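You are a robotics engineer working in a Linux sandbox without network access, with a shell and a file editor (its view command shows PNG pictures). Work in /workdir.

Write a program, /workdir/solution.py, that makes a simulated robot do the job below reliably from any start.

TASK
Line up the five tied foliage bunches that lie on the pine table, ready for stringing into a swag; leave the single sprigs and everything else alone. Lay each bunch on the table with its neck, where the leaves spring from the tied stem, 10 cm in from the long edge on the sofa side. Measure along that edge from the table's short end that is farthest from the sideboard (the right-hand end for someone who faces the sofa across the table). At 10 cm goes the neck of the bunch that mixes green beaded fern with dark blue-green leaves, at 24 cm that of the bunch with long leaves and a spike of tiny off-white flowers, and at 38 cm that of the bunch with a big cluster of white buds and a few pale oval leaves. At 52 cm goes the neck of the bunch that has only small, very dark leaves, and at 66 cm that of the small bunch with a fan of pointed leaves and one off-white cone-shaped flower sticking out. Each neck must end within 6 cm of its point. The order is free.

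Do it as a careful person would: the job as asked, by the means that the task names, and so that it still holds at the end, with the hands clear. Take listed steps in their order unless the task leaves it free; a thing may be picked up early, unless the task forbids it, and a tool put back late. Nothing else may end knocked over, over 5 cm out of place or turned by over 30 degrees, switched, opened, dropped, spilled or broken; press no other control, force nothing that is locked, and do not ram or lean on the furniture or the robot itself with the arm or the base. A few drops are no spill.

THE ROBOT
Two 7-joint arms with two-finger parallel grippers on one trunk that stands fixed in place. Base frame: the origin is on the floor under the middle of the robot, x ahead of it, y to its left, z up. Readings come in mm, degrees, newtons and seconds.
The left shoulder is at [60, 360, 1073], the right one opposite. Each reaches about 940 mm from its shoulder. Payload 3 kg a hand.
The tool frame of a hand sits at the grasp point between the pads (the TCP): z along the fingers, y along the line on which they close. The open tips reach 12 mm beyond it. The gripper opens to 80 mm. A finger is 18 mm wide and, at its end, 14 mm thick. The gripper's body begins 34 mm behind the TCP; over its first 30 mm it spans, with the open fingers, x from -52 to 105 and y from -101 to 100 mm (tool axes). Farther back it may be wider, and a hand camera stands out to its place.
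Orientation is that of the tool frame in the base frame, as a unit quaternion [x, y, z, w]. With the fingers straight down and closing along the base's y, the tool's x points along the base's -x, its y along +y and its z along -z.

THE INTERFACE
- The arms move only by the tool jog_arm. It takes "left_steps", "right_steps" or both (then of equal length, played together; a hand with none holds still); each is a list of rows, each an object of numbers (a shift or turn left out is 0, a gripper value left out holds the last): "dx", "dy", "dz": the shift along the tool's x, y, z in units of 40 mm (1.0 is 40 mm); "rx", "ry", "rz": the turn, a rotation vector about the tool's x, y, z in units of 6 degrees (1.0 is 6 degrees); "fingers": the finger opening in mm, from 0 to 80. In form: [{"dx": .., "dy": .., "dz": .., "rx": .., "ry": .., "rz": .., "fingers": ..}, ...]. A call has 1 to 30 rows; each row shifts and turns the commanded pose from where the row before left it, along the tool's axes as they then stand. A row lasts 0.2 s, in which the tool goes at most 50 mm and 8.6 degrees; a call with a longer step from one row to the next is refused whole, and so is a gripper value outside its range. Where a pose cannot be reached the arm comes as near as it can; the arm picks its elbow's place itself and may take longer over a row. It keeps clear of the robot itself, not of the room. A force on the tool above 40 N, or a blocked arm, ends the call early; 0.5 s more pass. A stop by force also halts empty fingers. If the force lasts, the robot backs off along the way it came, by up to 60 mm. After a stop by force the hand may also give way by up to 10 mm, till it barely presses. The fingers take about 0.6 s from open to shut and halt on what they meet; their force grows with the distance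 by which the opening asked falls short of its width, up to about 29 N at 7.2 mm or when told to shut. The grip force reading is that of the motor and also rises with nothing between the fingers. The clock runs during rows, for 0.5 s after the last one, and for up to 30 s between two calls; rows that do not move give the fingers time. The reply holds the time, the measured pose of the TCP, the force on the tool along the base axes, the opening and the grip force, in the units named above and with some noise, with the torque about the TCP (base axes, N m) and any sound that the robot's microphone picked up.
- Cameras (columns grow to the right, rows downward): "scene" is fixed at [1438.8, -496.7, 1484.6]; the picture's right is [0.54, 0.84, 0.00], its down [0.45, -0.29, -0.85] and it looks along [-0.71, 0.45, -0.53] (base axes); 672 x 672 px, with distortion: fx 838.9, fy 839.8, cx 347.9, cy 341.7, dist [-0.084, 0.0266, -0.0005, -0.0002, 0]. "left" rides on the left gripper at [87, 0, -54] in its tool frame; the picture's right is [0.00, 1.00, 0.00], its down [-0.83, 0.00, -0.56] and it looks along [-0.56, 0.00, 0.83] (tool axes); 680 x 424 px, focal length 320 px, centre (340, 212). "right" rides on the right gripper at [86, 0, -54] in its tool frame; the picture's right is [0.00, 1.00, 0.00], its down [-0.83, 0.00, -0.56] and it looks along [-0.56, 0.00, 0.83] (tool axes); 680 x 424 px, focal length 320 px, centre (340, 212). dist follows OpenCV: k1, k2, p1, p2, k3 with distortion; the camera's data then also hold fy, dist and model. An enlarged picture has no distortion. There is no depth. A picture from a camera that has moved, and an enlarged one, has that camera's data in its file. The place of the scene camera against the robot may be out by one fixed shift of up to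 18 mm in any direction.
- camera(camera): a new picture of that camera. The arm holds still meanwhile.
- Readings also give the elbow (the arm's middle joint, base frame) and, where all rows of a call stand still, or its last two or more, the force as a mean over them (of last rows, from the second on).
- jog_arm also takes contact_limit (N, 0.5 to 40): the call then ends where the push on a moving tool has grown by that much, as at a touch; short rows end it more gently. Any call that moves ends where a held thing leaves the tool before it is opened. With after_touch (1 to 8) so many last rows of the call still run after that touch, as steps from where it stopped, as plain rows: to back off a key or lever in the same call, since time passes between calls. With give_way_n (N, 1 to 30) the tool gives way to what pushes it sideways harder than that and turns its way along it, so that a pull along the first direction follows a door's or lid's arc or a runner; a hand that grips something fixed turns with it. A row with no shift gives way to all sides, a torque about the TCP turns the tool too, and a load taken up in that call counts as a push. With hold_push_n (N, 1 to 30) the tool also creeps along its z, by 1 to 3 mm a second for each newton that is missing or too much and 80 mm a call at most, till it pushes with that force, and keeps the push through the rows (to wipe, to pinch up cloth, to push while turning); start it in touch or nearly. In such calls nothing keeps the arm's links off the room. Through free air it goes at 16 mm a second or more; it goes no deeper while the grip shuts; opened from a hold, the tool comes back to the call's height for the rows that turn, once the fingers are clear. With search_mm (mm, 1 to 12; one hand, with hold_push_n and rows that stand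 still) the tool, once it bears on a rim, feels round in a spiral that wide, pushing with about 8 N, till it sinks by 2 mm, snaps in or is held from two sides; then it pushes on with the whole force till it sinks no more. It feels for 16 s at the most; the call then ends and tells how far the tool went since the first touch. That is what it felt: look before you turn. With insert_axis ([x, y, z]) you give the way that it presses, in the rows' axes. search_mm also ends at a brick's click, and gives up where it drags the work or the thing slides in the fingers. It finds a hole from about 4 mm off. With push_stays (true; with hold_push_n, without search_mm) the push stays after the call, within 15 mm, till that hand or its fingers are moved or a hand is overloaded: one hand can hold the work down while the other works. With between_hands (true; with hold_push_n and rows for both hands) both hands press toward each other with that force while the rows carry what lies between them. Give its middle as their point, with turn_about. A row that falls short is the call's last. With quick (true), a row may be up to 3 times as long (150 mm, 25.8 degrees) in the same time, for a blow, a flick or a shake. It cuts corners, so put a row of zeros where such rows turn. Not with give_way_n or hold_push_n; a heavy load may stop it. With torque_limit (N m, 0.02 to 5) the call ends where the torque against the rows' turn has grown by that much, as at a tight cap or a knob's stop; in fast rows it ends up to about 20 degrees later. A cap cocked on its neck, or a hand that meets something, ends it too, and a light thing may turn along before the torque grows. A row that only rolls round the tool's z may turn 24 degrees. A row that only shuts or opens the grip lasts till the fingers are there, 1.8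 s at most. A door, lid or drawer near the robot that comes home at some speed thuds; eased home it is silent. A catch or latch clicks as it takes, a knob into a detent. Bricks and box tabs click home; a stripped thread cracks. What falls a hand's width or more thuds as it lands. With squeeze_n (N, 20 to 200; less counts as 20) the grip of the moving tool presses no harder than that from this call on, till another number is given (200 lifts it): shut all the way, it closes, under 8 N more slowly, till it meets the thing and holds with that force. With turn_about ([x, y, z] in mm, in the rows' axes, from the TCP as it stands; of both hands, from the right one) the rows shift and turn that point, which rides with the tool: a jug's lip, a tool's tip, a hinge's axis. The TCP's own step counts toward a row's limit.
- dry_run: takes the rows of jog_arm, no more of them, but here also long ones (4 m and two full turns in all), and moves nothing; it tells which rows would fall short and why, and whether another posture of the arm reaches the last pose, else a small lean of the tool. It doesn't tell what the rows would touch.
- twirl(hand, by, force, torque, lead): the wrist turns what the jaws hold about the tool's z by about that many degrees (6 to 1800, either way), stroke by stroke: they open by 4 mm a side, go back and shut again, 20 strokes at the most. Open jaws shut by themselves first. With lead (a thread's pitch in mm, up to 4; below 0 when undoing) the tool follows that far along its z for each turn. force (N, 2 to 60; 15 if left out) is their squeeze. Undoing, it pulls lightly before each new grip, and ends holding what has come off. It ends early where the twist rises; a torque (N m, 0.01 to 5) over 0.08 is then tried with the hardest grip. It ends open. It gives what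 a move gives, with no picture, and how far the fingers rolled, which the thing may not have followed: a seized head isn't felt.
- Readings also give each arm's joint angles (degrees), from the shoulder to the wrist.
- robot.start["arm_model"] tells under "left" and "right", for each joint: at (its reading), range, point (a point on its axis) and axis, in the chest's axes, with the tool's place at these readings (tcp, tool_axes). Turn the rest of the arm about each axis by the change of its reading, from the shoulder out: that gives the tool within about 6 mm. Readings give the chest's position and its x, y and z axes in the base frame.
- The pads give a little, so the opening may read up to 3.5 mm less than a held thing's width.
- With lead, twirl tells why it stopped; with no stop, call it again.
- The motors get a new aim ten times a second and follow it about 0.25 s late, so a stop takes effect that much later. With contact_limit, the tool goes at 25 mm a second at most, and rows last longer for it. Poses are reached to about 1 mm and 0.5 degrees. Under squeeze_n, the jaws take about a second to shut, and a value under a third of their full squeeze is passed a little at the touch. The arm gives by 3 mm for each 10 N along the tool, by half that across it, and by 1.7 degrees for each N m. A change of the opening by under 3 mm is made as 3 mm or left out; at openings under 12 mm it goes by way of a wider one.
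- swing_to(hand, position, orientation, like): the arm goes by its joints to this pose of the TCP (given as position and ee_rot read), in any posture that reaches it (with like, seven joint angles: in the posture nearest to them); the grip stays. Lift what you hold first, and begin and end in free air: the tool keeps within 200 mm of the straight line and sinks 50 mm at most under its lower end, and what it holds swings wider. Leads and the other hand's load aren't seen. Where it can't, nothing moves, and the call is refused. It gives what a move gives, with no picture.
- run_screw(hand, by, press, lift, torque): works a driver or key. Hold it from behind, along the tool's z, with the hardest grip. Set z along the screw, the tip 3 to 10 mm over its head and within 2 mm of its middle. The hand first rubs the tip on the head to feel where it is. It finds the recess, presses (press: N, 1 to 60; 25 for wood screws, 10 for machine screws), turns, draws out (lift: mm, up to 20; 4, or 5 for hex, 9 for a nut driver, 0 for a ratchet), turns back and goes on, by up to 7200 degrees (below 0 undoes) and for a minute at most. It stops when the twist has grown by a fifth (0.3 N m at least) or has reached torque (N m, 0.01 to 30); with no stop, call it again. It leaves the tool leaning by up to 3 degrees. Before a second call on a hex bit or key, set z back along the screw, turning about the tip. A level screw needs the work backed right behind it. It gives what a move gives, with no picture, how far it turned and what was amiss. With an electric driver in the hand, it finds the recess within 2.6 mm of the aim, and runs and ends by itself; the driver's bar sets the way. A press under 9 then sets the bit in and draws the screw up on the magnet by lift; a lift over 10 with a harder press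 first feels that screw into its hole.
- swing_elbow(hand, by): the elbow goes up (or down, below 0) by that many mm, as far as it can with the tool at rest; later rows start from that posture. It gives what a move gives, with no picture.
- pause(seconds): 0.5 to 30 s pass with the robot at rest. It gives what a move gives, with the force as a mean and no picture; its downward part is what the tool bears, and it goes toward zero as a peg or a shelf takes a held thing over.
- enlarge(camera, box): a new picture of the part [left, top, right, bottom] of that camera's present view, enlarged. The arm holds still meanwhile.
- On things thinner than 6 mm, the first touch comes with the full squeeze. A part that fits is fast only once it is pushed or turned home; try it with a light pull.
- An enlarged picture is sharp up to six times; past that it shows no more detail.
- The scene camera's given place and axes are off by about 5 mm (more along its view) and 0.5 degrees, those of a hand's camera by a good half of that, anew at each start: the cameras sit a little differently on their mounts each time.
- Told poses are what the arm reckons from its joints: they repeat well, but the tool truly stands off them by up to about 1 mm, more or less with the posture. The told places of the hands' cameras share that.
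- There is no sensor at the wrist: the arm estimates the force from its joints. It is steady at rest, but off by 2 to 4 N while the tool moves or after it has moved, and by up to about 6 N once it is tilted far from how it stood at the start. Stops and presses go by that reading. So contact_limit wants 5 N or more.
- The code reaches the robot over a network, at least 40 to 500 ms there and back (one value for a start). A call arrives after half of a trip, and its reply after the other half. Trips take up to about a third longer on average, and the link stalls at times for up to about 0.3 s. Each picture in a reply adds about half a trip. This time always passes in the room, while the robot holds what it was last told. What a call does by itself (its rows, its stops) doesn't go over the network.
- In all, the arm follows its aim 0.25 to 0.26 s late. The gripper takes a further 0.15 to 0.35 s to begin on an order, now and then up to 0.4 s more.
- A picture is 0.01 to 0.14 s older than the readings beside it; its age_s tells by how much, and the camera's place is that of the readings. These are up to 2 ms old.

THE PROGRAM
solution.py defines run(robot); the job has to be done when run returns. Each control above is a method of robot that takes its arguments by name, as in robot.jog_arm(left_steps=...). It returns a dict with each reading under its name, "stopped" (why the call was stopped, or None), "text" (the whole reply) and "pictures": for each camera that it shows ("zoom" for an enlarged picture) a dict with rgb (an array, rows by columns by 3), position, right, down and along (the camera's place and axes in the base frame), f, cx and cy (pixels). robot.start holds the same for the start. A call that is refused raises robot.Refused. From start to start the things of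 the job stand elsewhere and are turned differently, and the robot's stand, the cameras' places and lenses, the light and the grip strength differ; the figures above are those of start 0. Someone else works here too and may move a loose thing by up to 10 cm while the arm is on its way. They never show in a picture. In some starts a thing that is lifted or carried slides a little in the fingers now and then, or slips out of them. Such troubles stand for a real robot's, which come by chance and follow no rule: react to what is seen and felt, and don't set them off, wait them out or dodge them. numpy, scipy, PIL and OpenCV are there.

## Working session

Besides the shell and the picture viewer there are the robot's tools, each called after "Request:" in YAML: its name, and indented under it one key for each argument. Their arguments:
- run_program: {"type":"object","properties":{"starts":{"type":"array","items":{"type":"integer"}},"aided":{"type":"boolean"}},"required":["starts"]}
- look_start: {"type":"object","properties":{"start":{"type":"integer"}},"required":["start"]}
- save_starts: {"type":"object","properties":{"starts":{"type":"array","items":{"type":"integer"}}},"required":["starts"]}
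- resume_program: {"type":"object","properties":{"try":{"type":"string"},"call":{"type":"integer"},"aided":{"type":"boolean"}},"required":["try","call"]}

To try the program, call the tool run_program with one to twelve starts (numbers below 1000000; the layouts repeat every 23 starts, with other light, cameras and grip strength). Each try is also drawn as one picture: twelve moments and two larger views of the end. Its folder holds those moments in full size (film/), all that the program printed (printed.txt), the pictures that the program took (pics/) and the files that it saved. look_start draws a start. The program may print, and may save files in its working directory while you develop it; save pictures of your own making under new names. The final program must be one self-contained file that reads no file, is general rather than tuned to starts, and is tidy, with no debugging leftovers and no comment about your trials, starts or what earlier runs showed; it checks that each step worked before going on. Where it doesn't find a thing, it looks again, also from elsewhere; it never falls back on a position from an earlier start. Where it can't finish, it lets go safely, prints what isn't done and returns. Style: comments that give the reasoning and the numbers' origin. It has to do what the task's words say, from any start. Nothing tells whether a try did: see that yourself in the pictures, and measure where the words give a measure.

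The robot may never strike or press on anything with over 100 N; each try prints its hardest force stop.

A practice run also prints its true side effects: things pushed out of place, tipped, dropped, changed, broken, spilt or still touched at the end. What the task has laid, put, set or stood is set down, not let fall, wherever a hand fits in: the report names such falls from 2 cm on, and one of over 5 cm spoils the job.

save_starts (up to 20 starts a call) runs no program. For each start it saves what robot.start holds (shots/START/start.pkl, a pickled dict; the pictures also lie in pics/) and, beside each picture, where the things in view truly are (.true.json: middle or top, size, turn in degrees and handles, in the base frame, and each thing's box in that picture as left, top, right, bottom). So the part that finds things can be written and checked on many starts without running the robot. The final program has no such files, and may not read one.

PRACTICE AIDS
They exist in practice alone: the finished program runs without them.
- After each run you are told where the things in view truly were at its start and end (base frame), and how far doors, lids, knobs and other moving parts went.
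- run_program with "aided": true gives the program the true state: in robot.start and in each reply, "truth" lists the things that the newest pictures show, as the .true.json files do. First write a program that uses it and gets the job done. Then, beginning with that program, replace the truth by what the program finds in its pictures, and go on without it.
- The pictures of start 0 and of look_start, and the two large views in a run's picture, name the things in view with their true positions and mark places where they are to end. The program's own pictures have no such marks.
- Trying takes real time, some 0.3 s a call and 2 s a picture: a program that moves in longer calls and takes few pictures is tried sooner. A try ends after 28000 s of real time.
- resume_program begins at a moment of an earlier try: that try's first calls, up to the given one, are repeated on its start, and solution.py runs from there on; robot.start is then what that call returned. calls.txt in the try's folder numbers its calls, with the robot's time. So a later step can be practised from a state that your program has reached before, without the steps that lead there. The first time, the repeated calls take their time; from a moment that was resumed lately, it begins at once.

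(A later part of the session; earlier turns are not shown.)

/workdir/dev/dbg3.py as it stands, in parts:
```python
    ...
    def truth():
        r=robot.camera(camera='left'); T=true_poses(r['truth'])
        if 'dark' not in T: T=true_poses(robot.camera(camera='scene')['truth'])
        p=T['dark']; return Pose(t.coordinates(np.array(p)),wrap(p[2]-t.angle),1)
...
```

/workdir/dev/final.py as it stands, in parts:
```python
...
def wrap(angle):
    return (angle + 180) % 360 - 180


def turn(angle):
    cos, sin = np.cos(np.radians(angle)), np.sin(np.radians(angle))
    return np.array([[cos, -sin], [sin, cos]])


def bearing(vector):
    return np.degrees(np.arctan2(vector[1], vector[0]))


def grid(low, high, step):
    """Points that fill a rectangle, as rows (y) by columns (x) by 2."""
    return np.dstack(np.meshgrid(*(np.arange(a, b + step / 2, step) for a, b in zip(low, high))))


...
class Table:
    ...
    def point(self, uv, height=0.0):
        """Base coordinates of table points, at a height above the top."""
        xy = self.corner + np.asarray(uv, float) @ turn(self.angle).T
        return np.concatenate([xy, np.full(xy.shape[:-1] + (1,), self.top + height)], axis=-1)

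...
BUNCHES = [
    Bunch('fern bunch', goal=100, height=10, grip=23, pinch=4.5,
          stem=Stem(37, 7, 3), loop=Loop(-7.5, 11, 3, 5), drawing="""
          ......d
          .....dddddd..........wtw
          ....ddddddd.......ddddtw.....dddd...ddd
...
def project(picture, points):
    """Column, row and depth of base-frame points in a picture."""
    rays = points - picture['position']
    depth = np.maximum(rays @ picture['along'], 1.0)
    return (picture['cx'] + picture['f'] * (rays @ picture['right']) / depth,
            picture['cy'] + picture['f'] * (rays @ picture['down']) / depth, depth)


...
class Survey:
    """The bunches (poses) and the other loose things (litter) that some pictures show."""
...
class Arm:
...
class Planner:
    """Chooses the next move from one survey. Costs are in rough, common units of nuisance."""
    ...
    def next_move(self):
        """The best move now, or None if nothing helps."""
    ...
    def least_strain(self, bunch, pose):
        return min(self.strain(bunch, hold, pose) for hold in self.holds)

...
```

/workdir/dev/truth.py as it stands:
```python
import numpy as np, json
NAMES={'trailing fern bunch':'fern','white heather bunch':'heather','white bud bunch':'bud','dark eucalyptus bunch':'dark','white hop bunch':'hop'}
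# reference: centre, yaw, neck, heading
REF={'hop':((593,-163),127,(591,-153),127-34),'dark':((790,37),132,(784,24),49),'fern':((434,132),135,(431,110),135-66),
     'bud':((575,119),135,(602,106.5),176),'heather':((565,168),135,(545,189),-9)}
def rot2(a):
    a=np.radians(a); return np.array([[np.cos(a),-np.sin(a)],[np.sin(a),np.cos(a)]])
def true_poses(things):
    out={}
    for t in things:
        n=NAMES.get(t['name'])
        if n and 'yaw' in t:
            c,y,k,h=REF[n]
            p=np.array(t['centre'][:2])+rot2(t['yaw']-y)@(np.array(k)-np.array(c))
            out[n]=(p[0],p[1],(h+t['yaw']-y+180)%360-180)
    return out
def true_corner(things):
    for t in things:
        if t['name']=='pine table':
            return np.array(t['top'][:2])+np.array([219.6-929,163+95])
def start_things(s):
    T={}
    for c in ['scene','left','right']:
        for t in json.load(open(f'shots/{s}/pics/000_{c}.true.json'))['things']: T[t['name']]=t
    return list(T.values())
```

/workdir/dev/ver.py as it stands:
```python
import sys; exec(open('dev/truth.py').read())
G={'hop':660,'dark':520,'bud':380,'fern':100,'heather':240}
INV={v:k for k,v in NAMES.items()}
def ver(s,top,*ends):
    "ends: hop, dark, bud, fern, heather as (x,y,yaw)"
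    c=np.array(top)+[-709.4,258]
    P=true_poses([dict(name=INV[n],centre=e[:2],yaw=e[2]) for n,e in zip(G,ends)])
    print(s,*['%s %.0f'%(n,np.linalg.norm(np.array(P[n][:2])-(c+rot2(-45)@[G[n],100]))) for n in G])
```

Request:
run_program:
  starts: [1020,1023,1034,1024,1012,1014]

```text
start 1020: the program ran to its end; ended at 444 s after 245 calls; force stops 1, the hardest at 40 N; side effects: none; picture: runs/030_start1020/film.png
truly, at the start (base frame, mm): white hop bunch middle [580.0, -127.0, 725.0], turned 168.0 degrees; pine table top [929.0, -95.0, 720.0], turned 135.0 degrees; dark eucalyptus bunch middle [866.0, 47.0, 734.0], turned 171.0 degrees; white bud bunch middle [575.0, 119.0, 729.0], turned 135.0 degrees; trailing fern bunch middle [434.0, 132.0, 724.0], turned 135.0 degrees; white heather bunch middle [565.0, 168.0, 727.0], turned 135.0 degrees; main spray of the trailing fern bunch middle [493.0, 211.0, 724.0], turned to 1.3 degrees (shut 0.0, open 30.0); bead fern spray of the trailing fern bunch middle [474.0, 200.0, 728.0], turned to -0.4 degrees (shut 0.0, open 30.0); dark eucalyptus spray of the trailing fern bunch middle [439.0, 208.0, 732.0], turned to 1.3 degrees (shut 0.0, open 30.0); leaf rosette of the white heather bunch middle [578.0, 160.0, 730.0], turned to -0.8 degrees (shut 0.0, open 30.0); sage leaf spray of the white bud bunch middle [539.0, 151.0, 736.0], turned to 0.4 degrees (shut 0.0, open 30.0); willow leaf spray of the white heather bunch middle [650.0, 166.0, 728.0], turned to -0.2 degrees (shut 0.0, open 30.0); main spray of the white bud bunch middle [483.0, 135.0, 731.0], turned to 3.7 degrees (shut 0.0, open 30.0); white bud spray of the white bud bunch middle [528.0, 103.0, 738.0], turned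 to -4.8 degrees (shut 0.0, open 30.0); main spray of the white heather bunch middle [652.0, 126.0, 729.0], turned to -0.3 degrees (shut 0.0, open 30.0); willow leaf spray of the white hop bunch middle [555.0, -73.0, 730.0], turned to -0.4 degrees (shut 0.0, open 30.0)
truly, at the end (base frame, mm): white hop bunch middle [757.0, -245.0, 725.0], turned 81.0 degrees; pine table top [929.0, -95.0, 720.0], turned 135.0 degrees; dark eucalyptus bunch middle [669.0, -125.0, 734.0], turned 126.0 degrees; white bud bunch middle [592.0, -22.0, 727.0], turned 9.0 degrees; trailing fern bunch middle [372.0, 178.0, 724.0], turned 119.0 degrees; white heather bunch middle [494.0, 64.0, 727.0], turned -170.0 degrees; white bud spray of the white bud bunch middle [607.0, 24.0, 740.0], turned to -4.8 degrees (shut 0.0, open 30.0); sage leaf spray of the white bud bunch middle [639.0, -13.0, 733.0], turned to -0.6 degrees (shut 0.0, open 30.0); main spray of the white bud bunch middle [659.0, 42.0, 731.0], turned to 1.5 degrees (shut 0.0, open 30.0); short piece of twine middle [548.0, -42.0, 721.0]; leaf rosette of the white heather bunch middle [508.0, 70.0, 730.0], turned to -1.2 degrees (shut 0.0, open 30.0); main spray of the white heather bunch middle [578.0, 111.0, 729.0], turned to -0.3 degrees (shut 0.0, open 30.0); willow leaf spray of the white heather bunch middle [544.0, 132.0, 728.0], turned to -0.2 degrees (shut 0.0, open 30.0); dark eucalyptus spray of the dark eucalyptus bunch middle [707.0, -100.0, 736.0], turned to -2.0 degrees (shut 0.0, open 30.0); main spray of the dark eucalyptus bunch middle [732.0, -79.0, 729.0], turned to 0.0 degrees (shut 0.0, open 30.0); twine offcut middle [816.0, -31.0, 721.0]
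truly, parts that move: main spray of the trailing fern bunch turns from 0 (shut) to 30 (open) degrees: 1.3 at the start, -7.4 to 3.2 on the way, 1.5 at the end; bead fern spray of the trailing fern bunch turns from 0 (shut) to 30 (open) degrees: -0.4 at the start, -2.7 to 0.7 on the way, -0.3 at the end; dark eucalyptus spray of the trailing fern bunch turns from 0 (shut) to 30 (open) degrees: 1.3 at the start, -5.3 to 2 on the way, 1.4 at the end; leaf rosette of the white heather bunch turns from 0 (shut) to 30 (open) degrees: -0.8 at the start, -2.3 to -0.8 on the way, -1.2 at the end; sage leaf spray of the white bud bunch turns from 0 (shut) to 30 (open) degrees: 0.4 at the start, -1 to 1.1 on the way, -0.6 at the end; willow leaf spray of the white heather bunch turns from 0 (shut) to 30 (open) degrees: -0.2 at the start, -5.7 to -0.2 on the way, -0.2 at the end; main spray of the white bud bunch turns from 0 (shut) to 30 (open) degrees: 3.7 at the start, -0.9 to 3.7 on the way, 1.5 at the end; white bud spray of the white bud bunch turns from 0 (shut) to 30 (open) degrees: -4.8 at the start, -4.8 to -3.7 on the way, -4.8 at the end
Carry: cone flower bunch, right arm
Sweep: white bud bunch, right arm
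Carry: white bud bunch, right arm
Carry: fern bunch, right arm
Carry: flower spike bunch, right arm
Drag: dark leaf bunch, left arm
Drag: dark leaf bunch, left arm
Drag: dark leaf bunch, left arm
Drag: dark leaf bunch, left arm
Carry: dark leaf bunch, left arm
Done: the neck of the fern bunch is 5 mm from its point
Done: the neck of the flower spike bunch is 4 mm from its point
Done: the neck of the white bud bunch is 7 mm from its point
Done: the neck of the dark leaf bunch is 7 mm from its point
Done: the neck of the cone flower bunch is 13 mm from its point

start 1023: the program ran to its end; ended at 637 s after 327 calls; force stops 0; side effects: none; picture: runs/030_start1023/film.png
truly, at the start (base frame, mm): white hop bunch middle [533.0, -194.0, 725.0], turned 135.0 degrees; pine table top [894.0, -130.0, 720.0], turned 135.0 degrees; dark eucalyptus bunch middle [847.0, -6.0, 734.0], turned -177.0 degrees; white bud bunch middle [539.0, 84.0, 729.0], turned 135.0 degrees; trailing fern bunch middle [398.0, 97.0, 724.0], turned 135.0 degrees; white heather bunch middle [530.0, 133.0, 727.0], turned 135.0 degrees; willow leaf spray of the white hop bunch middle [542.0, -136.0, 730.0], turned to -0.0 degrees (shut 0.0, open 30.0); main spray of the white hop bunch middle [547.0, -140.0, 724.0], turned to 0.4 degrees (shut 0.0, open 30.0); white hop spray of the white hop bunch middle [484.0, -118.0, 732.0], turned to -1.0 degrees (shut 0.0, open 30.0); sage leaf spray of the white bud bunch middle [504.0, 116.0, 736.0], turned to 0.4 degrees (shut 0.0, open 30.0); leaf rosette of the white heather bunch middle [543.0, 124.0, 730.0], turned to -0.8 degrees (shut 0.0, open 30.0); white bud spray of the white bud bunch middle [493.0, 67.0, 738.0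], turned to -4.8 degrees (shut 0.0, open 30.0); short piece of twine middle [512.0, -73.0, 721.0]; main spray of the white bud bunch middle [447.0, 100.0, 731.0], turned to 3.7 degrees (shut 0.0, open 30.0); main spray of the trailing fern bunch middle [458.0, 175.0, 724.0], turned to 1.3 degrees (shut 0.0, open 30.0); bead fern spray of the trailing fern bunch middle [439.0, 165.0, 728.0], turned to -0.4 degrees (shut 0.0, open 30.0)
truly, at the end (base frame, mm): white hop bunch middle [723.0, -287.0, 725.0], turned 81.0 degrees; pine table top [894.0, -130.0, 720.0], turned 135.0 degrees; dark eucalyptus bunch middle [636.0, -165.0, 734.0], turned 125.0 degrees; white bud bunch middle [558.0, -64.0, 727.0], turned 8.0 degrees; trailing fern bunch middle [338.0, 139.0, 724.0], turned 120.0 degrees; white heather bunch middle [460.0, 23.0, 727.0], turned -172.0 degrees; white bud spray of the white bud bunch middle [574.0, -18.0, 740.0], turned to -4.6 degrees (shut 0.0, open 30.0); sage leaf spray of the white bud bunch middle [606.0, -56.0, 733.0], turned to -0.6 degrees (shut 0.0, open 30.0); main spray of the white bud bunch middle [627.0, 0.0, 731.0], turned to 1.4 degrees (shut 0.0, open 30.0); short piece of twine middle [512.0, -77.0, 721.0]; main spray of the white heather bunch middle [546.0, 67.0, 729.0], turned to -0.3 degrees (shut 0.0, open 30.0); leaf rosette of the white heather bunch middle [475.0, 29.0, 730.0], turned to -1.3 degrees (shut 0.0, open 30.0); willow leaf spray of the white heather bunch middle [513.0, 90.0, 728.0], turned to -0.2 degrees (shut 0.0, open 30.0); dark eucalyptus spray of the dark eucalyptus bunch middle [674.0, -140.0, 736.0], turned to -2.0 degrees (shut 0.0, open 30.0); main spray of the dark eucalyptus bunch middle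 [699.0, -119.0, 729.0], turned to 0.0 degrees (shut 0.0, open 30.0); twine offcut middle [781.0, -67.0, 721.0]
truly, parts that move: willow leaf spray of the white hop bunch turns from 0 (shut) to 30 (open) degrees: -0 at the start, -2.1 to -0 on the way, -0.3 at the end; main spray of the white hop bunch turns from 0 (shut) to 30 (open) degrees: 0.4 at the start, -1.1 to 0.4 on the way, 0.1 at the end; white hop spray of the white hop bunch turns from 0 (shut) to 30 (open) degrees: -1 at the start, -2.3 to -1 on the way, -1.2 at the end; sage leaf spray of the white bud bunch turns from 0 (shut) to 30 (open) degrees: 0.4 at the start, -0.8 to 1.1 on the way, -0.6 at the end; leaf rosette of the white heather bunch turns from 0 (shut) to 30 (open) degrees: -0.8 at the start, -2.3 to -0.8 on the way, -1.3 at the end; white bud spray of the white bud bunch turns from 0 (shut) to 30 (open) degrees: -4.8 at the start, -4.8 to -3.5 on the way, -4.6 at the end; main spray of the white bud bunch turns from 0 (shut) to 30 (open) degrees: 3.7 at the start, -1.1 to 3.7 on the way, 1.4 at the end; main spray of the trailing fern bunch turns from 0 (shut) to 30 (open) degrees: 1.3 at the start, -7.6 to 1.5 on the way, 1.5 at the end
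Carry: cone flower bunch, right arm
Sweep: white bud bunch, right arm
Carry: white bud bunch, right arm
Carry: fern bunch, right arm
Carry: flower spike bunch, right arm
Drag: dark leaf bunch, left arm
Drag: dark leaf bunch, left arm
Drag: dark leaf bunch, left arm
Drag: dark leaf bunch, left arm
Drag: dark leaf bunch, right arm
Drag: dark leaf bunch, left arm
  That did not work: the left arm fell short of its aim
Drag: dark leaf bunch, right arm
  That did not work: the right arm fell short of its aim
Drag: dark leaf bunch, left arm
Drag: dark leaf bunch, right arm
Carry: dark leaf bunch, right arm
Done: the neck of the fern bunch is 4 mm from its point
Done: the neck of the flower spike bunch is 2 mm from its point
Done: the neck of the white bud bunch is 4 mm from its point
Done: the neck of the dark leaf bunch is 0 mm from its point
Done: the neck of the cone flower bunch is 3 mm from its point

start 1034: the program ran to its end; ended at 443 s after 252 calls; force stops 0; side effects: none; picture: runs/030_start1034/film.png
truly, at the start (base frame, mm): white hop bunch middle [569.0, -159.0, 725.0], turned 135.0 degrees; pine table top [929.0, -95.0, 720.0], turned 135.0 degrees; dark eucalyptus bunch middle [855.0, 105.0, 734.0], turned 128.0 degrees; white bud bunch middle [575.0, 119.0, 729.0], turned 135.0 degrees; trailing fern bunch middle [434.0, 132.0, 724.0], turned 135.0 degrees; white heather bunch middle [565.0, 168.0, 727.0], turned 135.0 degrees; willow leaf spray of the white hop bunch middle [577.0, -100.0, 730.0], turned to -0.0 degrees (shut 0.0, open 30.0); white hop spray of the white hop bunch middle [520.0, -83.0, 732.0], turned to -1.0 degrees (shut 0.0, open 30.0); main spray of the white hop bunch middle [583.0, -105.0,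 724.0], turned to 0.4 degrees (shut 0.0, open 30.0); short piece of twine middle [547.0, -37.0, 721.0]; sage leaf spray of the white bud bunch middle [539.0, 151.0, 736.0], turned to 0.4 degrees (shut 0.0, open 30.0); leaf rosette of the white heather bunch middle [578.0, 160.0, 730.0], turned to -0.8 degrees (shut 0.0, open 30.0); main spray of the trailing fern bunch middle [493.0, 211.0, 724.0], turned to 1.3 degrees (shut 0.0, open 30.0); willow leaf spray of the white heather bunch middle [650.0, 166.0, 728.0], turned to -0.2 degrees (shut 0.0, open 30.0); bead fern spray of the trailing fern bunch middle [474.0, 200.0, 728.0], turned to -0.4 degrees (shut 0.0, open 30.0); white bud spray of the white bud bunch middle [528.0, 103.0, 738.0], turned to -4.8 degrees (shut 0.0, open 30.0)
truly, at the end (base frame, mm): white hop bunch middle [749.0, -253.0, 725.0], turned 82.0 degrees; pine table top [929.0, -95.0, 720.0], turned 135.0 degrees; dark eucalyptus bunch middle [672.0, -143.0, 734.0], turned 115.0 degrees; white bud bunch middle [585.0, -31.0, 727.0], turned 8.0 degrees; trailing fern bunch middle [367.0, 173.0, 724.0], turned 119.0 degrees; white heather bunch middle [487.0, 57.0, 727.0], turned -169.0 degrees; white bud spray of the white bud bunch middle [600.0, 15.0, 740.0], turned to -4.8 degrees (shut 0.0, open 30.0); sage leaf spray of the white bud bunch middle [632.0, -22.0, 733.0], turned to -0.7 degrees (shut 0.0, open 30.0); main spray of the white bud bunch middle [652.0, 33.0, 731.0], turned to 1.5 degrees (shut 0.0, open 30.0); short piece of twine middle [549.0, -41.0, 721.0]; leaf rosette of the white heather bunch middle [501.0, 63.0, 730.0], turned to -1.2 degrees (shut 0.0, open 30.0); main spray of the white heather bunch middle [570.0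, 105.0, 729.0], turned to -0.3 degrees (shut 0.0, open 30.0); willow leaf spray of the white heather bunch middle [536.0, 126.0, 728.0], turned to -0.2 degrees (shut 0.0, open 30.0); dark eucalyptus spray of the dark eucalyptus bunch middle [714.0, -125.0, 736.0], turned to -2.0 degrees (shut 0.0, open 30.0); main spray of the dark eucalyptus bunch middle [742.0, -108.0, 729.0], turned to -0.0 degrees (shut 0.0, open 30.0); twine offcut middle [816.0, -31.0, 721.0]
truly, parts that move: willow leaf spray of the white hop bunch turns from 0 (shut) to 30 (open) degrees: -0 at the start, -2.1 to 0.1 on the way, -0 at the end; white hop spray of the white hop bunch turns from 0 (shut) to 30 (open) degrees: -1 at the start, -2.3 to -0.9 on the way, -1.1 at the end; main spray of the white hop bunch turns from 0 (shut) to 30 (open) degrees: 0.4 at the start, -1.1 to 0.4 on the way, 0.3 at the end; sage leaf spray of the white bud bunch turns from 0 (shut) to 30 (open) degrees: 0.4 at the start, -0.9 to 1.1 on the way, -0.7 at the end; leaf rosette of the white heather bunch turns from 0 (shut) to 30 (open) degrees: -0.8 at the start, -2.3 to -0.8 on the way, -1.2 at the end; main spray of the trailing fern bunch turns from 0 (shut) to 30 (open) degrees: 1.3 at the start, -4.4 to 2.2 on the way, 1.2 at the end; willow leaf spray of the white heather bunch turns from 0 (shut) to 30 (open) degrees: -0.2 at the start, -5.8 to 0.5 on the way, -0.2 at the end; bead fern spray of the trailing fern bunch turns from 0 (shut) to 30 (open) degrees: -0.4 at the start, -3 to 0.1 on the way, -0.4 at the end
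Carry: cone flower bunch, right arm
  That did not work: stopped in row 6 (right hand): the held thing left the tool; the commanded pose is now the measured one
Carry: cone flower bunch, right arm
Sweep: white bud bunch, right arm
Carry: white bud bunch, right arm
Carry: fern bunch, right arm
  That did not work: stopped in row 3 (right hand): the held thing left the tool; the commanded pose is now the measured one
Carry: fern bunch, right arm
Carry: flower spike bunch, right arm
Drag: dark leaf bunch, left arm
Drag: dark leaf bunch, left arm
Carry: dark leaf bunch, left arm
Done: the neck of the fern bunch is 4 mm from its point
Done: the neck of the flower spike bunch is 4 mm from its point
Done: the neck of the white bud bunch is 2 mm from its point
Done: the neck of the dark leaf bunch is 11 mm from its point
Done: the neck of the cone flower bunch is 5 mm from its point

start 1024: the program ran to its end; ended at 258 s after 157 calls; force stops 0; side effects: none; picture: runs/030_start1024/film.png
truly, at the start (base frame, mm): white hop bunch middle [621.0, -188.0, 725.0], turned 145.0 degrees; pine table top [1000.0, -165.0, 720.0], turned 135.0 degrees; dark eucalyptus bunch middle [834.0, -43.0, 734.0], turned 135.0 degrees; white bud bunch middle [645.0, 49.0, 729.0], turned 135.0 degrees; trailing fern bunch middle [504.0, 62.0, 724.0], turned 135.0 degrees; white heather bunch middle [636.0, 97.0, 727.0], turned 135.0 degrees; white hop spray of the white hop bunch middle [560.0, -121.0, 732.0], turned to -1.9 degrees (shut 0.0, open 30.0); main spray of the trailing fern bunch middle [564.0, 140.0, 724.0], turned to 1.3 degrees (shut 0.0, open 30.0); willow leaf spray of the white hop bunch middle [620.0, -129.0, 730.0], turned to -0.4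 degrees (shut 0.0, open 30.0); bead fern spray of the trailing fern bunch middle [545.0, 130.0, 728.0], turned to -0.4 degrees (shut 0.0, open 30.0); sage leaf spray of the white bud bunch middle [610.0, 80.0, 736.0], turned to 0.4 degrees (shut 0.0, open 30.0); leaf rosette of the white heather bunch middle [649.0, 89.0, 730.0], turned to -0.8 degrees (shut 0.0, open 30.0); main spray of the white hop bunch middle [626.0, -132.0, 726.0], turned to 1.6 degrees (shut 0.0, open 30.0); dark eucalyptus spray of the trailing fern bunch middle [510.0, 137.0, 732.0], turned to 1.3 degrees (shut 0.0, open 30.0); short piece of twine middle [618.0, -108.0, 721.0]; willow leaf spray of the white heather bunch middle [721.0, 96.0, 728.0], turned to -0.2 degrees (shut 0.0, open 30.0)
truly, at the end (base frame, mm): white hop bunch middle [828.0, -318.0, 725.0], turned 84.0 degrees; pine table top [1000.0, -165.0, 720.0], turned 135.0 degrees; dark eucalyptus bunch middle [738.0, -197.0, 734.0], turned 125.0 degrees; white bud bunch middle [660.0, -95.0, 727.0], turned 7.0 degrees; trailing fern bunch middle [442.0, 109.0, 724.0], turned 120.0 degrees; white heather bunch middle [562.0, -7.0, 727.0], turned -169.0 degrees; white bud spray of the white bud bunch middle [677.0, -50.0, 740.0], turned to -4.8 degrees (shut 0.0, open 30.0); sage leaf spray of the white bud bunch middle [707.0, -88.0, 733.0], turned to -0.5 degrees (shut 0.0, open 30.0); main spray of the white bud bunch middle [730.0, -33.0, 731.0], turned to 1.5 degrees (shut 0.0, open 30.0); short piece of twine middle [620.0, -112.0, 721.0]; leaf rosette of the white heather bunch middle [576.0, -1.0, 730.0], turned to -1.2 degrees (shut 0.0, open 30.0); main spray of the white heather bunch middle [645.0, 42.0, 729.0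], turned to -0.3 degrees (shut 0.0, open 30.0); willow leaf spray of the white heather bunch middle [611.0, 63.0, 728.0], turned to -0.2 degrees (shut 0.0, open 30.0); dark eucalyptus spray of the dark eucalyptus bunch middle [776.0, -172.0, 736.0], turned to -2.0 degrees (shut 0.0, open 30.0); main spray of the dark eucalyptus bunch middle [801.0, -151.0, 729.0], turned to -0.0 degrees (shut 0.0, open 30.0); twine offcut middle [887.0, -102.0, 721.0]
truly, parts that move: white hop spray of the white hop bunch turns from 0 (shut) to 30 (open) degrees: -1.9 at the start, -2.2 to 14.1 on the way, -0.8 at the end; main spray of the trailing fern bunch turns from 0 (shut) to 30 (open) degrees: 1.3 at the start, -7.4 to 2.5 on the way, 1.5 at the end; willow leaf spray of the white hop bunch turns from 0 (shut) to 30 (open) degrees: -0.4 at the start, -2.1 to -0.3 on the way, -0.3 at the end; bead fern spray of the trailing fern bunch turns from 0 (shut) to 30 (open) degrees: -0.4 at the start, -2.7 to 0.3 on the way, -0.3 at the end; sage leaf spray of the white bud bunch turns from 0 (shut) to 30 (open) degrees: 0.4 at the start, -0.6 to 1.1 on the way, -0.5 at the end; leaf rosette of the white heather bunch turns from 0 (shut) to 30 (open) degrees: -0.8 at the start, -2.3 to -0.8 on the way, -1.2 at the end; main spray of the white hop bunch turns from 0 (shut) to 30 (open) degrees: 1.6 at the start, -1.2 to 1.6 on the way, 0.4 at the end; dark eucalyptus spray of the trailing fern bunch turns from 0 (shut) to 30 (open) degrees: 1.3 at the start, -5.4 to 1.7 on the way, 1.4 at the end
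Carry: cone flower bunch, right arm
Carry: dark leaf bunch, right arm
Sweep: white bud bunch, right arm
Carry: white bud bunch, right arm
Carry: fern bunch, right arm
Carry: flower spike bunch, right arm
Done: the neck of the fern bunch is 4 mm from its point
Done: the neck of the flower spike bunch is 2 mm from its point
Done: the neck of the white bud bunch is 4 mm from its point
Done: the neck of the dark leaf bunch is 2 mm from its point
Done: the neck of the cone flower bunch is 4 mm from its point

start 1012: the program ran to its end; ended at 276 s after 176 calls; force stops 0; side effects: none; picture: runs/030_start1012/film.png
truly, at the start (base frame, mm): white hop bunch middle [593.0, -163.0, 725.0], turned 127.0 degrees; pine table top [929.0, -95.0, 720.0], turned 135.0 degrees; dark eucalyptus bunch middle [856.0, 147.0, 734.0], turned 65.0 degrees; white bud bunch middle [575.0, 119.0, 729.0], turned 135.0 degrees; trailing fern bunch middle [434.0, 132.0, 724.0], turned 135.0 degrees; white heather bunch middle [565.0, 168.0, 727.0], turned 135.0 degrees; willow leaf spray of the white hop bunch middle [610.0, -106.0, 730.0], turned to 0.1 degrees (shut 0.0, open 30.0); white hop spray of the white hop bunch middle [555.0, -81.0, 732.0], turned to -1.1 degrees (shut 0.0, open 30.0); main spray of the white hop bunch middle [614.0, -112.0, 724.0], turned to 0.4 degrees (shut 0.0, open 30.0); sage leaf spray of the white bud bunch middle [539.0, 151.0, 736.0], turned to 0.4 degrees (shut 0.0, open 30.0); leaf rosette of the white heather bunch middle [578.0, 160.0, 730.0], turned to -0.8 degrees (shut 0.0, open 30.0); main spray of the trailing fern bunch middle [493.0, 211.0, 724.0], turned to 1.3 degrees (shut 0.0, open 30.0); bead fern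 spray of the trailing fern bunch middle [474.0, 200.0, 728.0], turned to -0.4 degrees (shut 0.0, open 30.0); white bud spray of the white bud bunch middle [528.0, 103.0, 738.0], turned to -4.8 degrees (shut 0.0, open 30.0); main spray of the white bud bunch middle [483.0, 135.0, 731.0], turned to 3.7 degrees (shut 0.0, open 30.0); dark eucalyptus spray of the trailing fern bunch middle [439.0, 208.0, 732.0], turned to 1.3 degrees (shut 0.0, open 30.0)
truly, at the end (base frame, mm): white hop bunch middle [759.0, -243.0, 725.0], turned 82.0 degrees; pine table top [929.0, -95.0, 720.0], turned 135.0 degrees; dark eucalyptus bunch middle [671.0, -125.0, 734.0], turned 124.0 degrees; white bud bunch middle [594.0, -21.0, 727.0], turned 8.0 degrees; trailing fern bunch middle [375.0, 178.0, 724.0], turned 118.0 degrees; white heather bunch middle [493.0, 64.0, 727.0], turned -169.0 degrees; white bud spray of the white bud bunch middle [609.0, 25.0, 740.0], turned to -4.8 degrees (shut 0.0, open 30.0); sage leaf spray of the white bud bunch middle [641.0, -13.0, 733.0], turned to -0.5 degrees (shut 0.0, open 30.0); main spray of the white bud bunch middle [661.0, 43.0, 731.0], turned to 1.6 degrees (shut 0.0, open 30.0); short piece of twine middle [550.0, -41.0, 721.0]; leaf rosette of the white heather bunch middle [507.0, 70.0, 730.0], turned to -1.2 degrees (shut 0.0, open 30.0); main spray of the white heather bunch middle [576.0, 112.0, 729.0], turned to -0.3 degrees (shut 0.0, open 30.0); willow leaf spray of the white heather bunch middle [542.0, 133.0, 728.0], turned to -0.2 degrees (shut 0.0, open 30.0); dark eucalyptus spray of the dark eucalyptus bunch middle [709.0, -100.0, 736.0], turned to -2.0 degrees (shut 0.0, open 30.0); main spray of the dark eucalyptus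 bunch middle [734.0, -80.0, 729.0], turned to -0.0 degrees (shut 0.0, open 30.0); twine offcut middle [816.0, -31.0, 721.0]
truly, parts that move: willow leaf spray of the white hop bunch turns from 0 (shut) to 30 (open) degrees: 0.1 at the start, -2.1 to 0.1 on the way, -0.4 at the end; white hop spray of the white hop bunch turns from 0 (shut) to 30 (open) degrees: -1.1 at the start, -2.3 to -1.1 on the way, -1.3 at the end; main spray of the white hop bunch turns from 0 (shut) to 30 (open) degrees: 0.4 at the start, -1.1 to 0.4 on the way, 0 at the end; sage leaf spray of the white bud bunch turns from 0 (shut) to 30 (open) degrees: 0.4 at the start, -0.8 to 1.1 on the way, -0.5 at the end; leaf rosette of the white heather bunch turns from 0 (shut) to 30 (open) degrees: -0.8 at the start, -2.3 to -0.8 on the way, -1.2 at the end; main spray of the trailing fern bunch turns from 0 (shut) to 30 (open) degrees: 1.3 at the start, -1.2 to 2.7 on the way, 1.3 at the end; bead fern spray of the trailing fern bunch turns from 0 (shut) to 30 (open) degrees: -0.4 at the start, -2.8 to 0.4 on the way, -0.4 at the end; white bud spray of the white bud bunch turns from 0 (shut) to 30 (open) degrees: -4.8 at the start, -4.8 to -3.6 on the way, -4.8 at the end
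Carry: cone flower bunch, right arm
Carry: dark leaf bunch, left arm
Sweep: white bud bunch, left arm
Carry: white bud bunch, left arm
Carry: fern bunch, left arm
Carry: flower spike bunch, left arm
Done: the neck of the fern bunch is 4 mm from its point
Done: the neck of the flower spike bunch is 5 mm from its point
Done: the neck of the white bud bunch is 7 mm from its point
Done: the neck of the dark leaf bunch is 5 mm from its point
Done: the neck of the cone flower bunch is 14 mm from its point

start 1014: the program ran to its end; ended at 325 s after 175 calls; force stops 1, the hardest at 40 N; side effects: none; picture: runs/030_start1014/film.png
truly, at the start (base frame, mm): white hop bunch middle [533.0, -194.0, 725.0], turned 135.0 degrees; pine table top [894.0, -130.0, 720.0], turned 135.0 degrees; dark eucalyptus bunch middle [790.0, 37.0, 734.0], turned 132.0 degrees; white bud bunch middle [539.0, 84.0, 729.0], turned 136.0 degrees; trailing fern bunch middle [362.0, 197.0, 725.0], turned 139.0 degrees; white heather bunch middle [530.0, 133.0, 727.0], turned 135.0 degrees; sage leaf spray of the white bud bunch middle [504.0, 116.0, 736.0], turned to -0.3 degrees (shut 0.0, open 30.0); leaf rosette of the white heather bunch middle [543.0, 124.0, 730.0], turned to -0.8 degrees (shut 0.0, open 30.0); white bud spray of the white bud bunch middle [493.0, 67.0, 739.0], turned to -4.7 degrees (shut 0.0, open 30.0); main spray of the white bud bunch middle [447.0, 99.0, 729.0], turned to 1.7 degrees (shut 0.0, open 30.0); willow leaf spray of the white heather bunch middle [614.0, 131.0, 728.0], turned to -0.2 degrees (shut 0.0, open 30.0); main spray of the white heather bunch middle [617.0, 91.0, 729.0], turned to -0.3 degrees (shut 0.0, open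 30.0); bead fern spray of the trailing fern bunch middle [397.0, 267.0, 728.0], turned to -0.5 degrees (shut 0.0, open 30.0); willow leaf spray of the white hop bunch middle [542.0, -136.0, 730.0], turned to -0.0 degrees (shut 0.0, open 30.0); main spray of the trailing fern bunch middle [416.0, 279.0, 724.0], turned to 0.9 degrees (shut 0.0, open 30.0); main spray of the white hop bunch middle [547.0, -140.0, 724.0], turned to 0.4 degrees (shut 0.0, open 30.0)
truly, at the end (base frame, mm): white hop bunch middle [719.0, -286.0, 725.0], turned 81.0 degrees; pine table top [894.0, -130.0, 720.0], turned 135.0 degrees; dark eucalyptus bunch middle [634.0, -165.0, 734.0], turned 125.0 degrees; white bud bunch middle [552.0, -65.0, 727.0], turned 7.0 degrees; trailing fern bunch middle [337.0, 139.0, 724.0], turned 119.0 degrees; white heather bunch middle [459.0, 23.0, 727.0], turned -171.0 degrees; white bud spray of the white bud bunch middle [569.0, -20.0, 741.0], turned to -4.2 degrees (shut 0.0, open 30.0); sage leaf spray of the white bud bunch middle [600.0, -57.0, 733.0], turned to -0.6 degrees (shut 0.0, open 30.0); main spray of the white bud bunch middle [622.0, -3.0, 731.0], turned to 1.2 degrees (shut 0.0, open 30.0); short piece of twine middle [512.0, -72.0, 721.0]; leaf rosette of the white heather bunch middle [473.0, 29.0, 730.0], turned to -1.1 degrees (shut 0.0, open 30.0); main spray of the white heather bunch middle [543.0, 69.0, 729.0], turned to -0.3 degrees (shut 0.0, open 30.0); willow leaf spray of the white heather bunch middle [510.0, 91.0, 728.0], turned to -0.2 degrees (shut 0.0, open 30.0); dark eucalyptus spray of the dark eucalyptus bunch middle [672.0, -140.0, 736.0], turned to -2.0 degrees (shut 0.0, open 30.0); main spray of the dark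 eucalyptus bunch middle [697.0, -119.0, 729.0], turned to -0.0 degrees (shut 0.0, open 30.0); twine offcut middle [781.0, -67.0, 721.0]
truly, parts that move: sage leaf spray of the white bud bunch turns from 0 (shut) to 30 (open) degrees: -0.3 at the start, -1 to 0.1 on the way, -0.6 at the end; leaf rosette of the white heather bunch turns from 0 (shut) to 30 (open) degrees: -0.8 at the start, -1.6 to -0.8 on the way, -1.1 at the end; white bud spray of the white bud bunch turns from 0 (shut) to 30 (open) degrees: -4.7 at the start, -4.7 to -3.1 on the way, -4.2 at the end; main spray of the white bud bunch turns from 0 (shut) to 30 (open) degrees: 1.7 at the start, -1 to 5.2 on the way, 1.2 at the end; willow leaf spray of the white heather bunch turns from 0 (shut) to 30 (open) degrees: -0.2 at the start, -5.7 to 1 on the way, -0.2 at the end; main spray of the white heather bunch turns from 0 (shut) to 30 (open) degrees: -0.3 at the start, -1.8 to 1.9 on the way, -0.3 at the end; bead fern spray of the trailing fern bunch turns from 0 (shut) to 30 (open) degrees: -0.5 at the start, -3 to -0.4 on the way, -0.4 at the end; willow leaf spray of the white hop bunch turns from 0 (shut) to 30 (open) degrees: -0 at the start, -2.1 to 0.3 on the way, 0.2 at the end
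Carry: cone flower bunch, right arm
Carry: dark leaf bunch, right arm
Carry: fern bunch, right arm
Sweep: white bud bunch, right arm
Carry: white bud bunch, right arm
Carry: flower spike bunch, right arm
  That did not work: stopped in row 6 (right hand): the held thing left the tool; the commanded pose is now the measured one
Carry: flower spike bunch, right arm
Done: the neck of the fern bunch is 2 mm from its point
Done: the neck of the flower spike bunch is 1 mm from its point
Done: the neck of the white bud bunch is 3 mm from its point
Done: the neck of the dark leaf bunch is 7 mm from its point
Done: the neck of the cone flower bunch is 13 mm from its point
```

```bash
cd /workdir && cp solution.py dev/good_030.py && python3 - <<'E'
exec(open('/workdir/dev/ver.py').read())
ver(1020,(929,-95),(757,-245,81),(669,-125,126),(592,-22,9),(372,178,119),(494,64,-170))
ver(1023,(894,-130),(723,-287,81),(636,-165,125),(558,-64,8),(338,139,120),(460,23,-172))
ver(1034,(929,-95),(749,-253,82),(672,-143,115),(585,-31,8),(367,173,119),(487,57,-169))
ver(1024,(1000,-165),(828,-318,84),(738,-197,125),(660,-95,7),(442,109,120),(562,-7,-169))
ver(1012,(929,-95),(759,-243,82),(671,-125,124),(594,-21,8),(375,178,118),(493,64,-169))
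ver(1014,(894,-130),(719,-286,81),(634,-165,125),(552,-65,7),(337,139,119),(459,23,-171))
E
cat > dev/t12.py <<'E'
"""replay surveys of an unaided run from its pics, show the dark bunch and the planned drag"""
import sys,glob,json,pickle,numpy as np
exec(open('dev/final.py').read()); exec(open('dev/truth.py').read())
d=sys.argv[1]; s=int(d.split('start')[-1])%23
t=Table(true_corner(start_things(s)),-45,720)
def load(f):
    j=json.load(open(f[:-4]+'.json')); p={k:np.array(v) if isinstance(v,list) else v for k,v in j.items()}; p['rgb']=cv2.imread(f)[:,:,::-1]; return p
Z=sorted(glob.glob(d+'/pics/*zoom.png'))
print(json.load(open(Z[0][:-4]+'.json')).keys(),len(Z))
class R: pass
r=R(); r.start=pickle.load(open(f'shots/{s}/start.pkl','rb')); arms=[Arm(r,'left'),Arm(r,'right')]; hist=[]; D=BUNCHES[3]; ims=[]
for i in range(0,len(Z),4):
    if i<4*int(sys.argv[2]): continue
    pics=[load(f) for f in Z[i:i+4]]; sv=Survey(t,pics,np.empty((0,2)))
    pl=Planner(t,sv,arms,arms[0],hist,set()); m=pl.next_move(); p=sv.poses.get(D)
    print(i//4,p.neck.round(),round(p.heading),'strain %.2f'%pl.least_strain(D,p),type(m).__name__,end=' ')
    if type(m) is Drag:
        hist.append(m); print(m.hold.arm.side,m.hold.pitch,((m.start-p.neck)@turn(p.heading)).round(),'dir',round(wrap(bearing(m.end-m.start))),round(np.linalg.norm(m.end-m.start)),end='')
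    print()
    lo=np.array((420,220)); uv=grid(lo,lo+(300,340),1.1); out=np.zeros(uv.shape[:2]+(3,),np.uint8)
    for q in pics:
        c,r_,_=project(q,t.point(uv,13)); h,w=q['rgb'].shape[:2]; ok=(c>1)&(c<w-1)&(r_>1)&(r_<h-1)
        out[ok]=cv2.remap(np.ascontiguousarray(q['rgb']),c.astype(np.float32),r_.astype(np.float32),1)[ok]
    if type(m) is Drag: cv2.arrowedLine(out,*[tuple(map(int,(x-lo)/1.1)) for x in (m.start,m.end)],(255,0,0),2)
    ims.append(out[::-1,:,::-1])
while len(ims)%5: ims.append(0*ims[0])
cv2.imwrite('dev/v.png',np.vstack([np.hstack(ims[i:i+5]) for i in range(0,len(ims),5)][:2]))
E
python3 dev/t12.py runs/030_start1023 7
```

```text
1020 hop 7 dark 5 bud 7 fern 6 heather 7
1023 hop 13 dark 10 bud 11 fern 10 heather 11
1034 hop 12 dark 20 bud 10 fern 11 heather 12
1024 hop 8 dark 5 bud 5 fern 5 heather 6
1012 hop 8 dark 6 bud 9 fern 7 heather 7
1014 hop 10 dark 9 bud 9 fern 10 heather 11
dict_keys(['position', 'right', 'down', 'along', 'f', 'cx', 'cy', 'age_s']) 74
7 [577. 365.] 144 strain 2.38 Drag left 30 [ 82. -34.] dir -105 95
8 [620. 330.] 148 strain 2.32 Drag right 30 [ -6. -15.] dir 165 95
9 [678. 281.] 153 strain 2.06 Drag right 30 [ 55. -38.] dir -90 45
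10 [685. 263.] 144 strain 1.75 Drag left 30 [163.   1.] dir -15 45
11 [685. 263.] 144 strain 1.75 Drag right 0 [22. 36.] dir 135 45
12 [660. 293.] 144 strain 1.98 Drag right 30 [ -1. -29.] dir -180 45
13 [657. 293.] 144 strain 1.95 Drag right 30 [ -8. -11.] dir 165 45
14 [637. 308.] 144 strain 1.99 Drag right 15 [-10.  19.] dir 150 45
15 [667. 263.] 140 strain 1.43 Drag left 30 [166. -16.] dir -30 45
16 [676. 238.] 122 strain 0.67 Carry 
17 [530.  97.] 86 strain 0.00 NoneType 
18 [530. 100.] 86 strain 0.00 NoneType 
```

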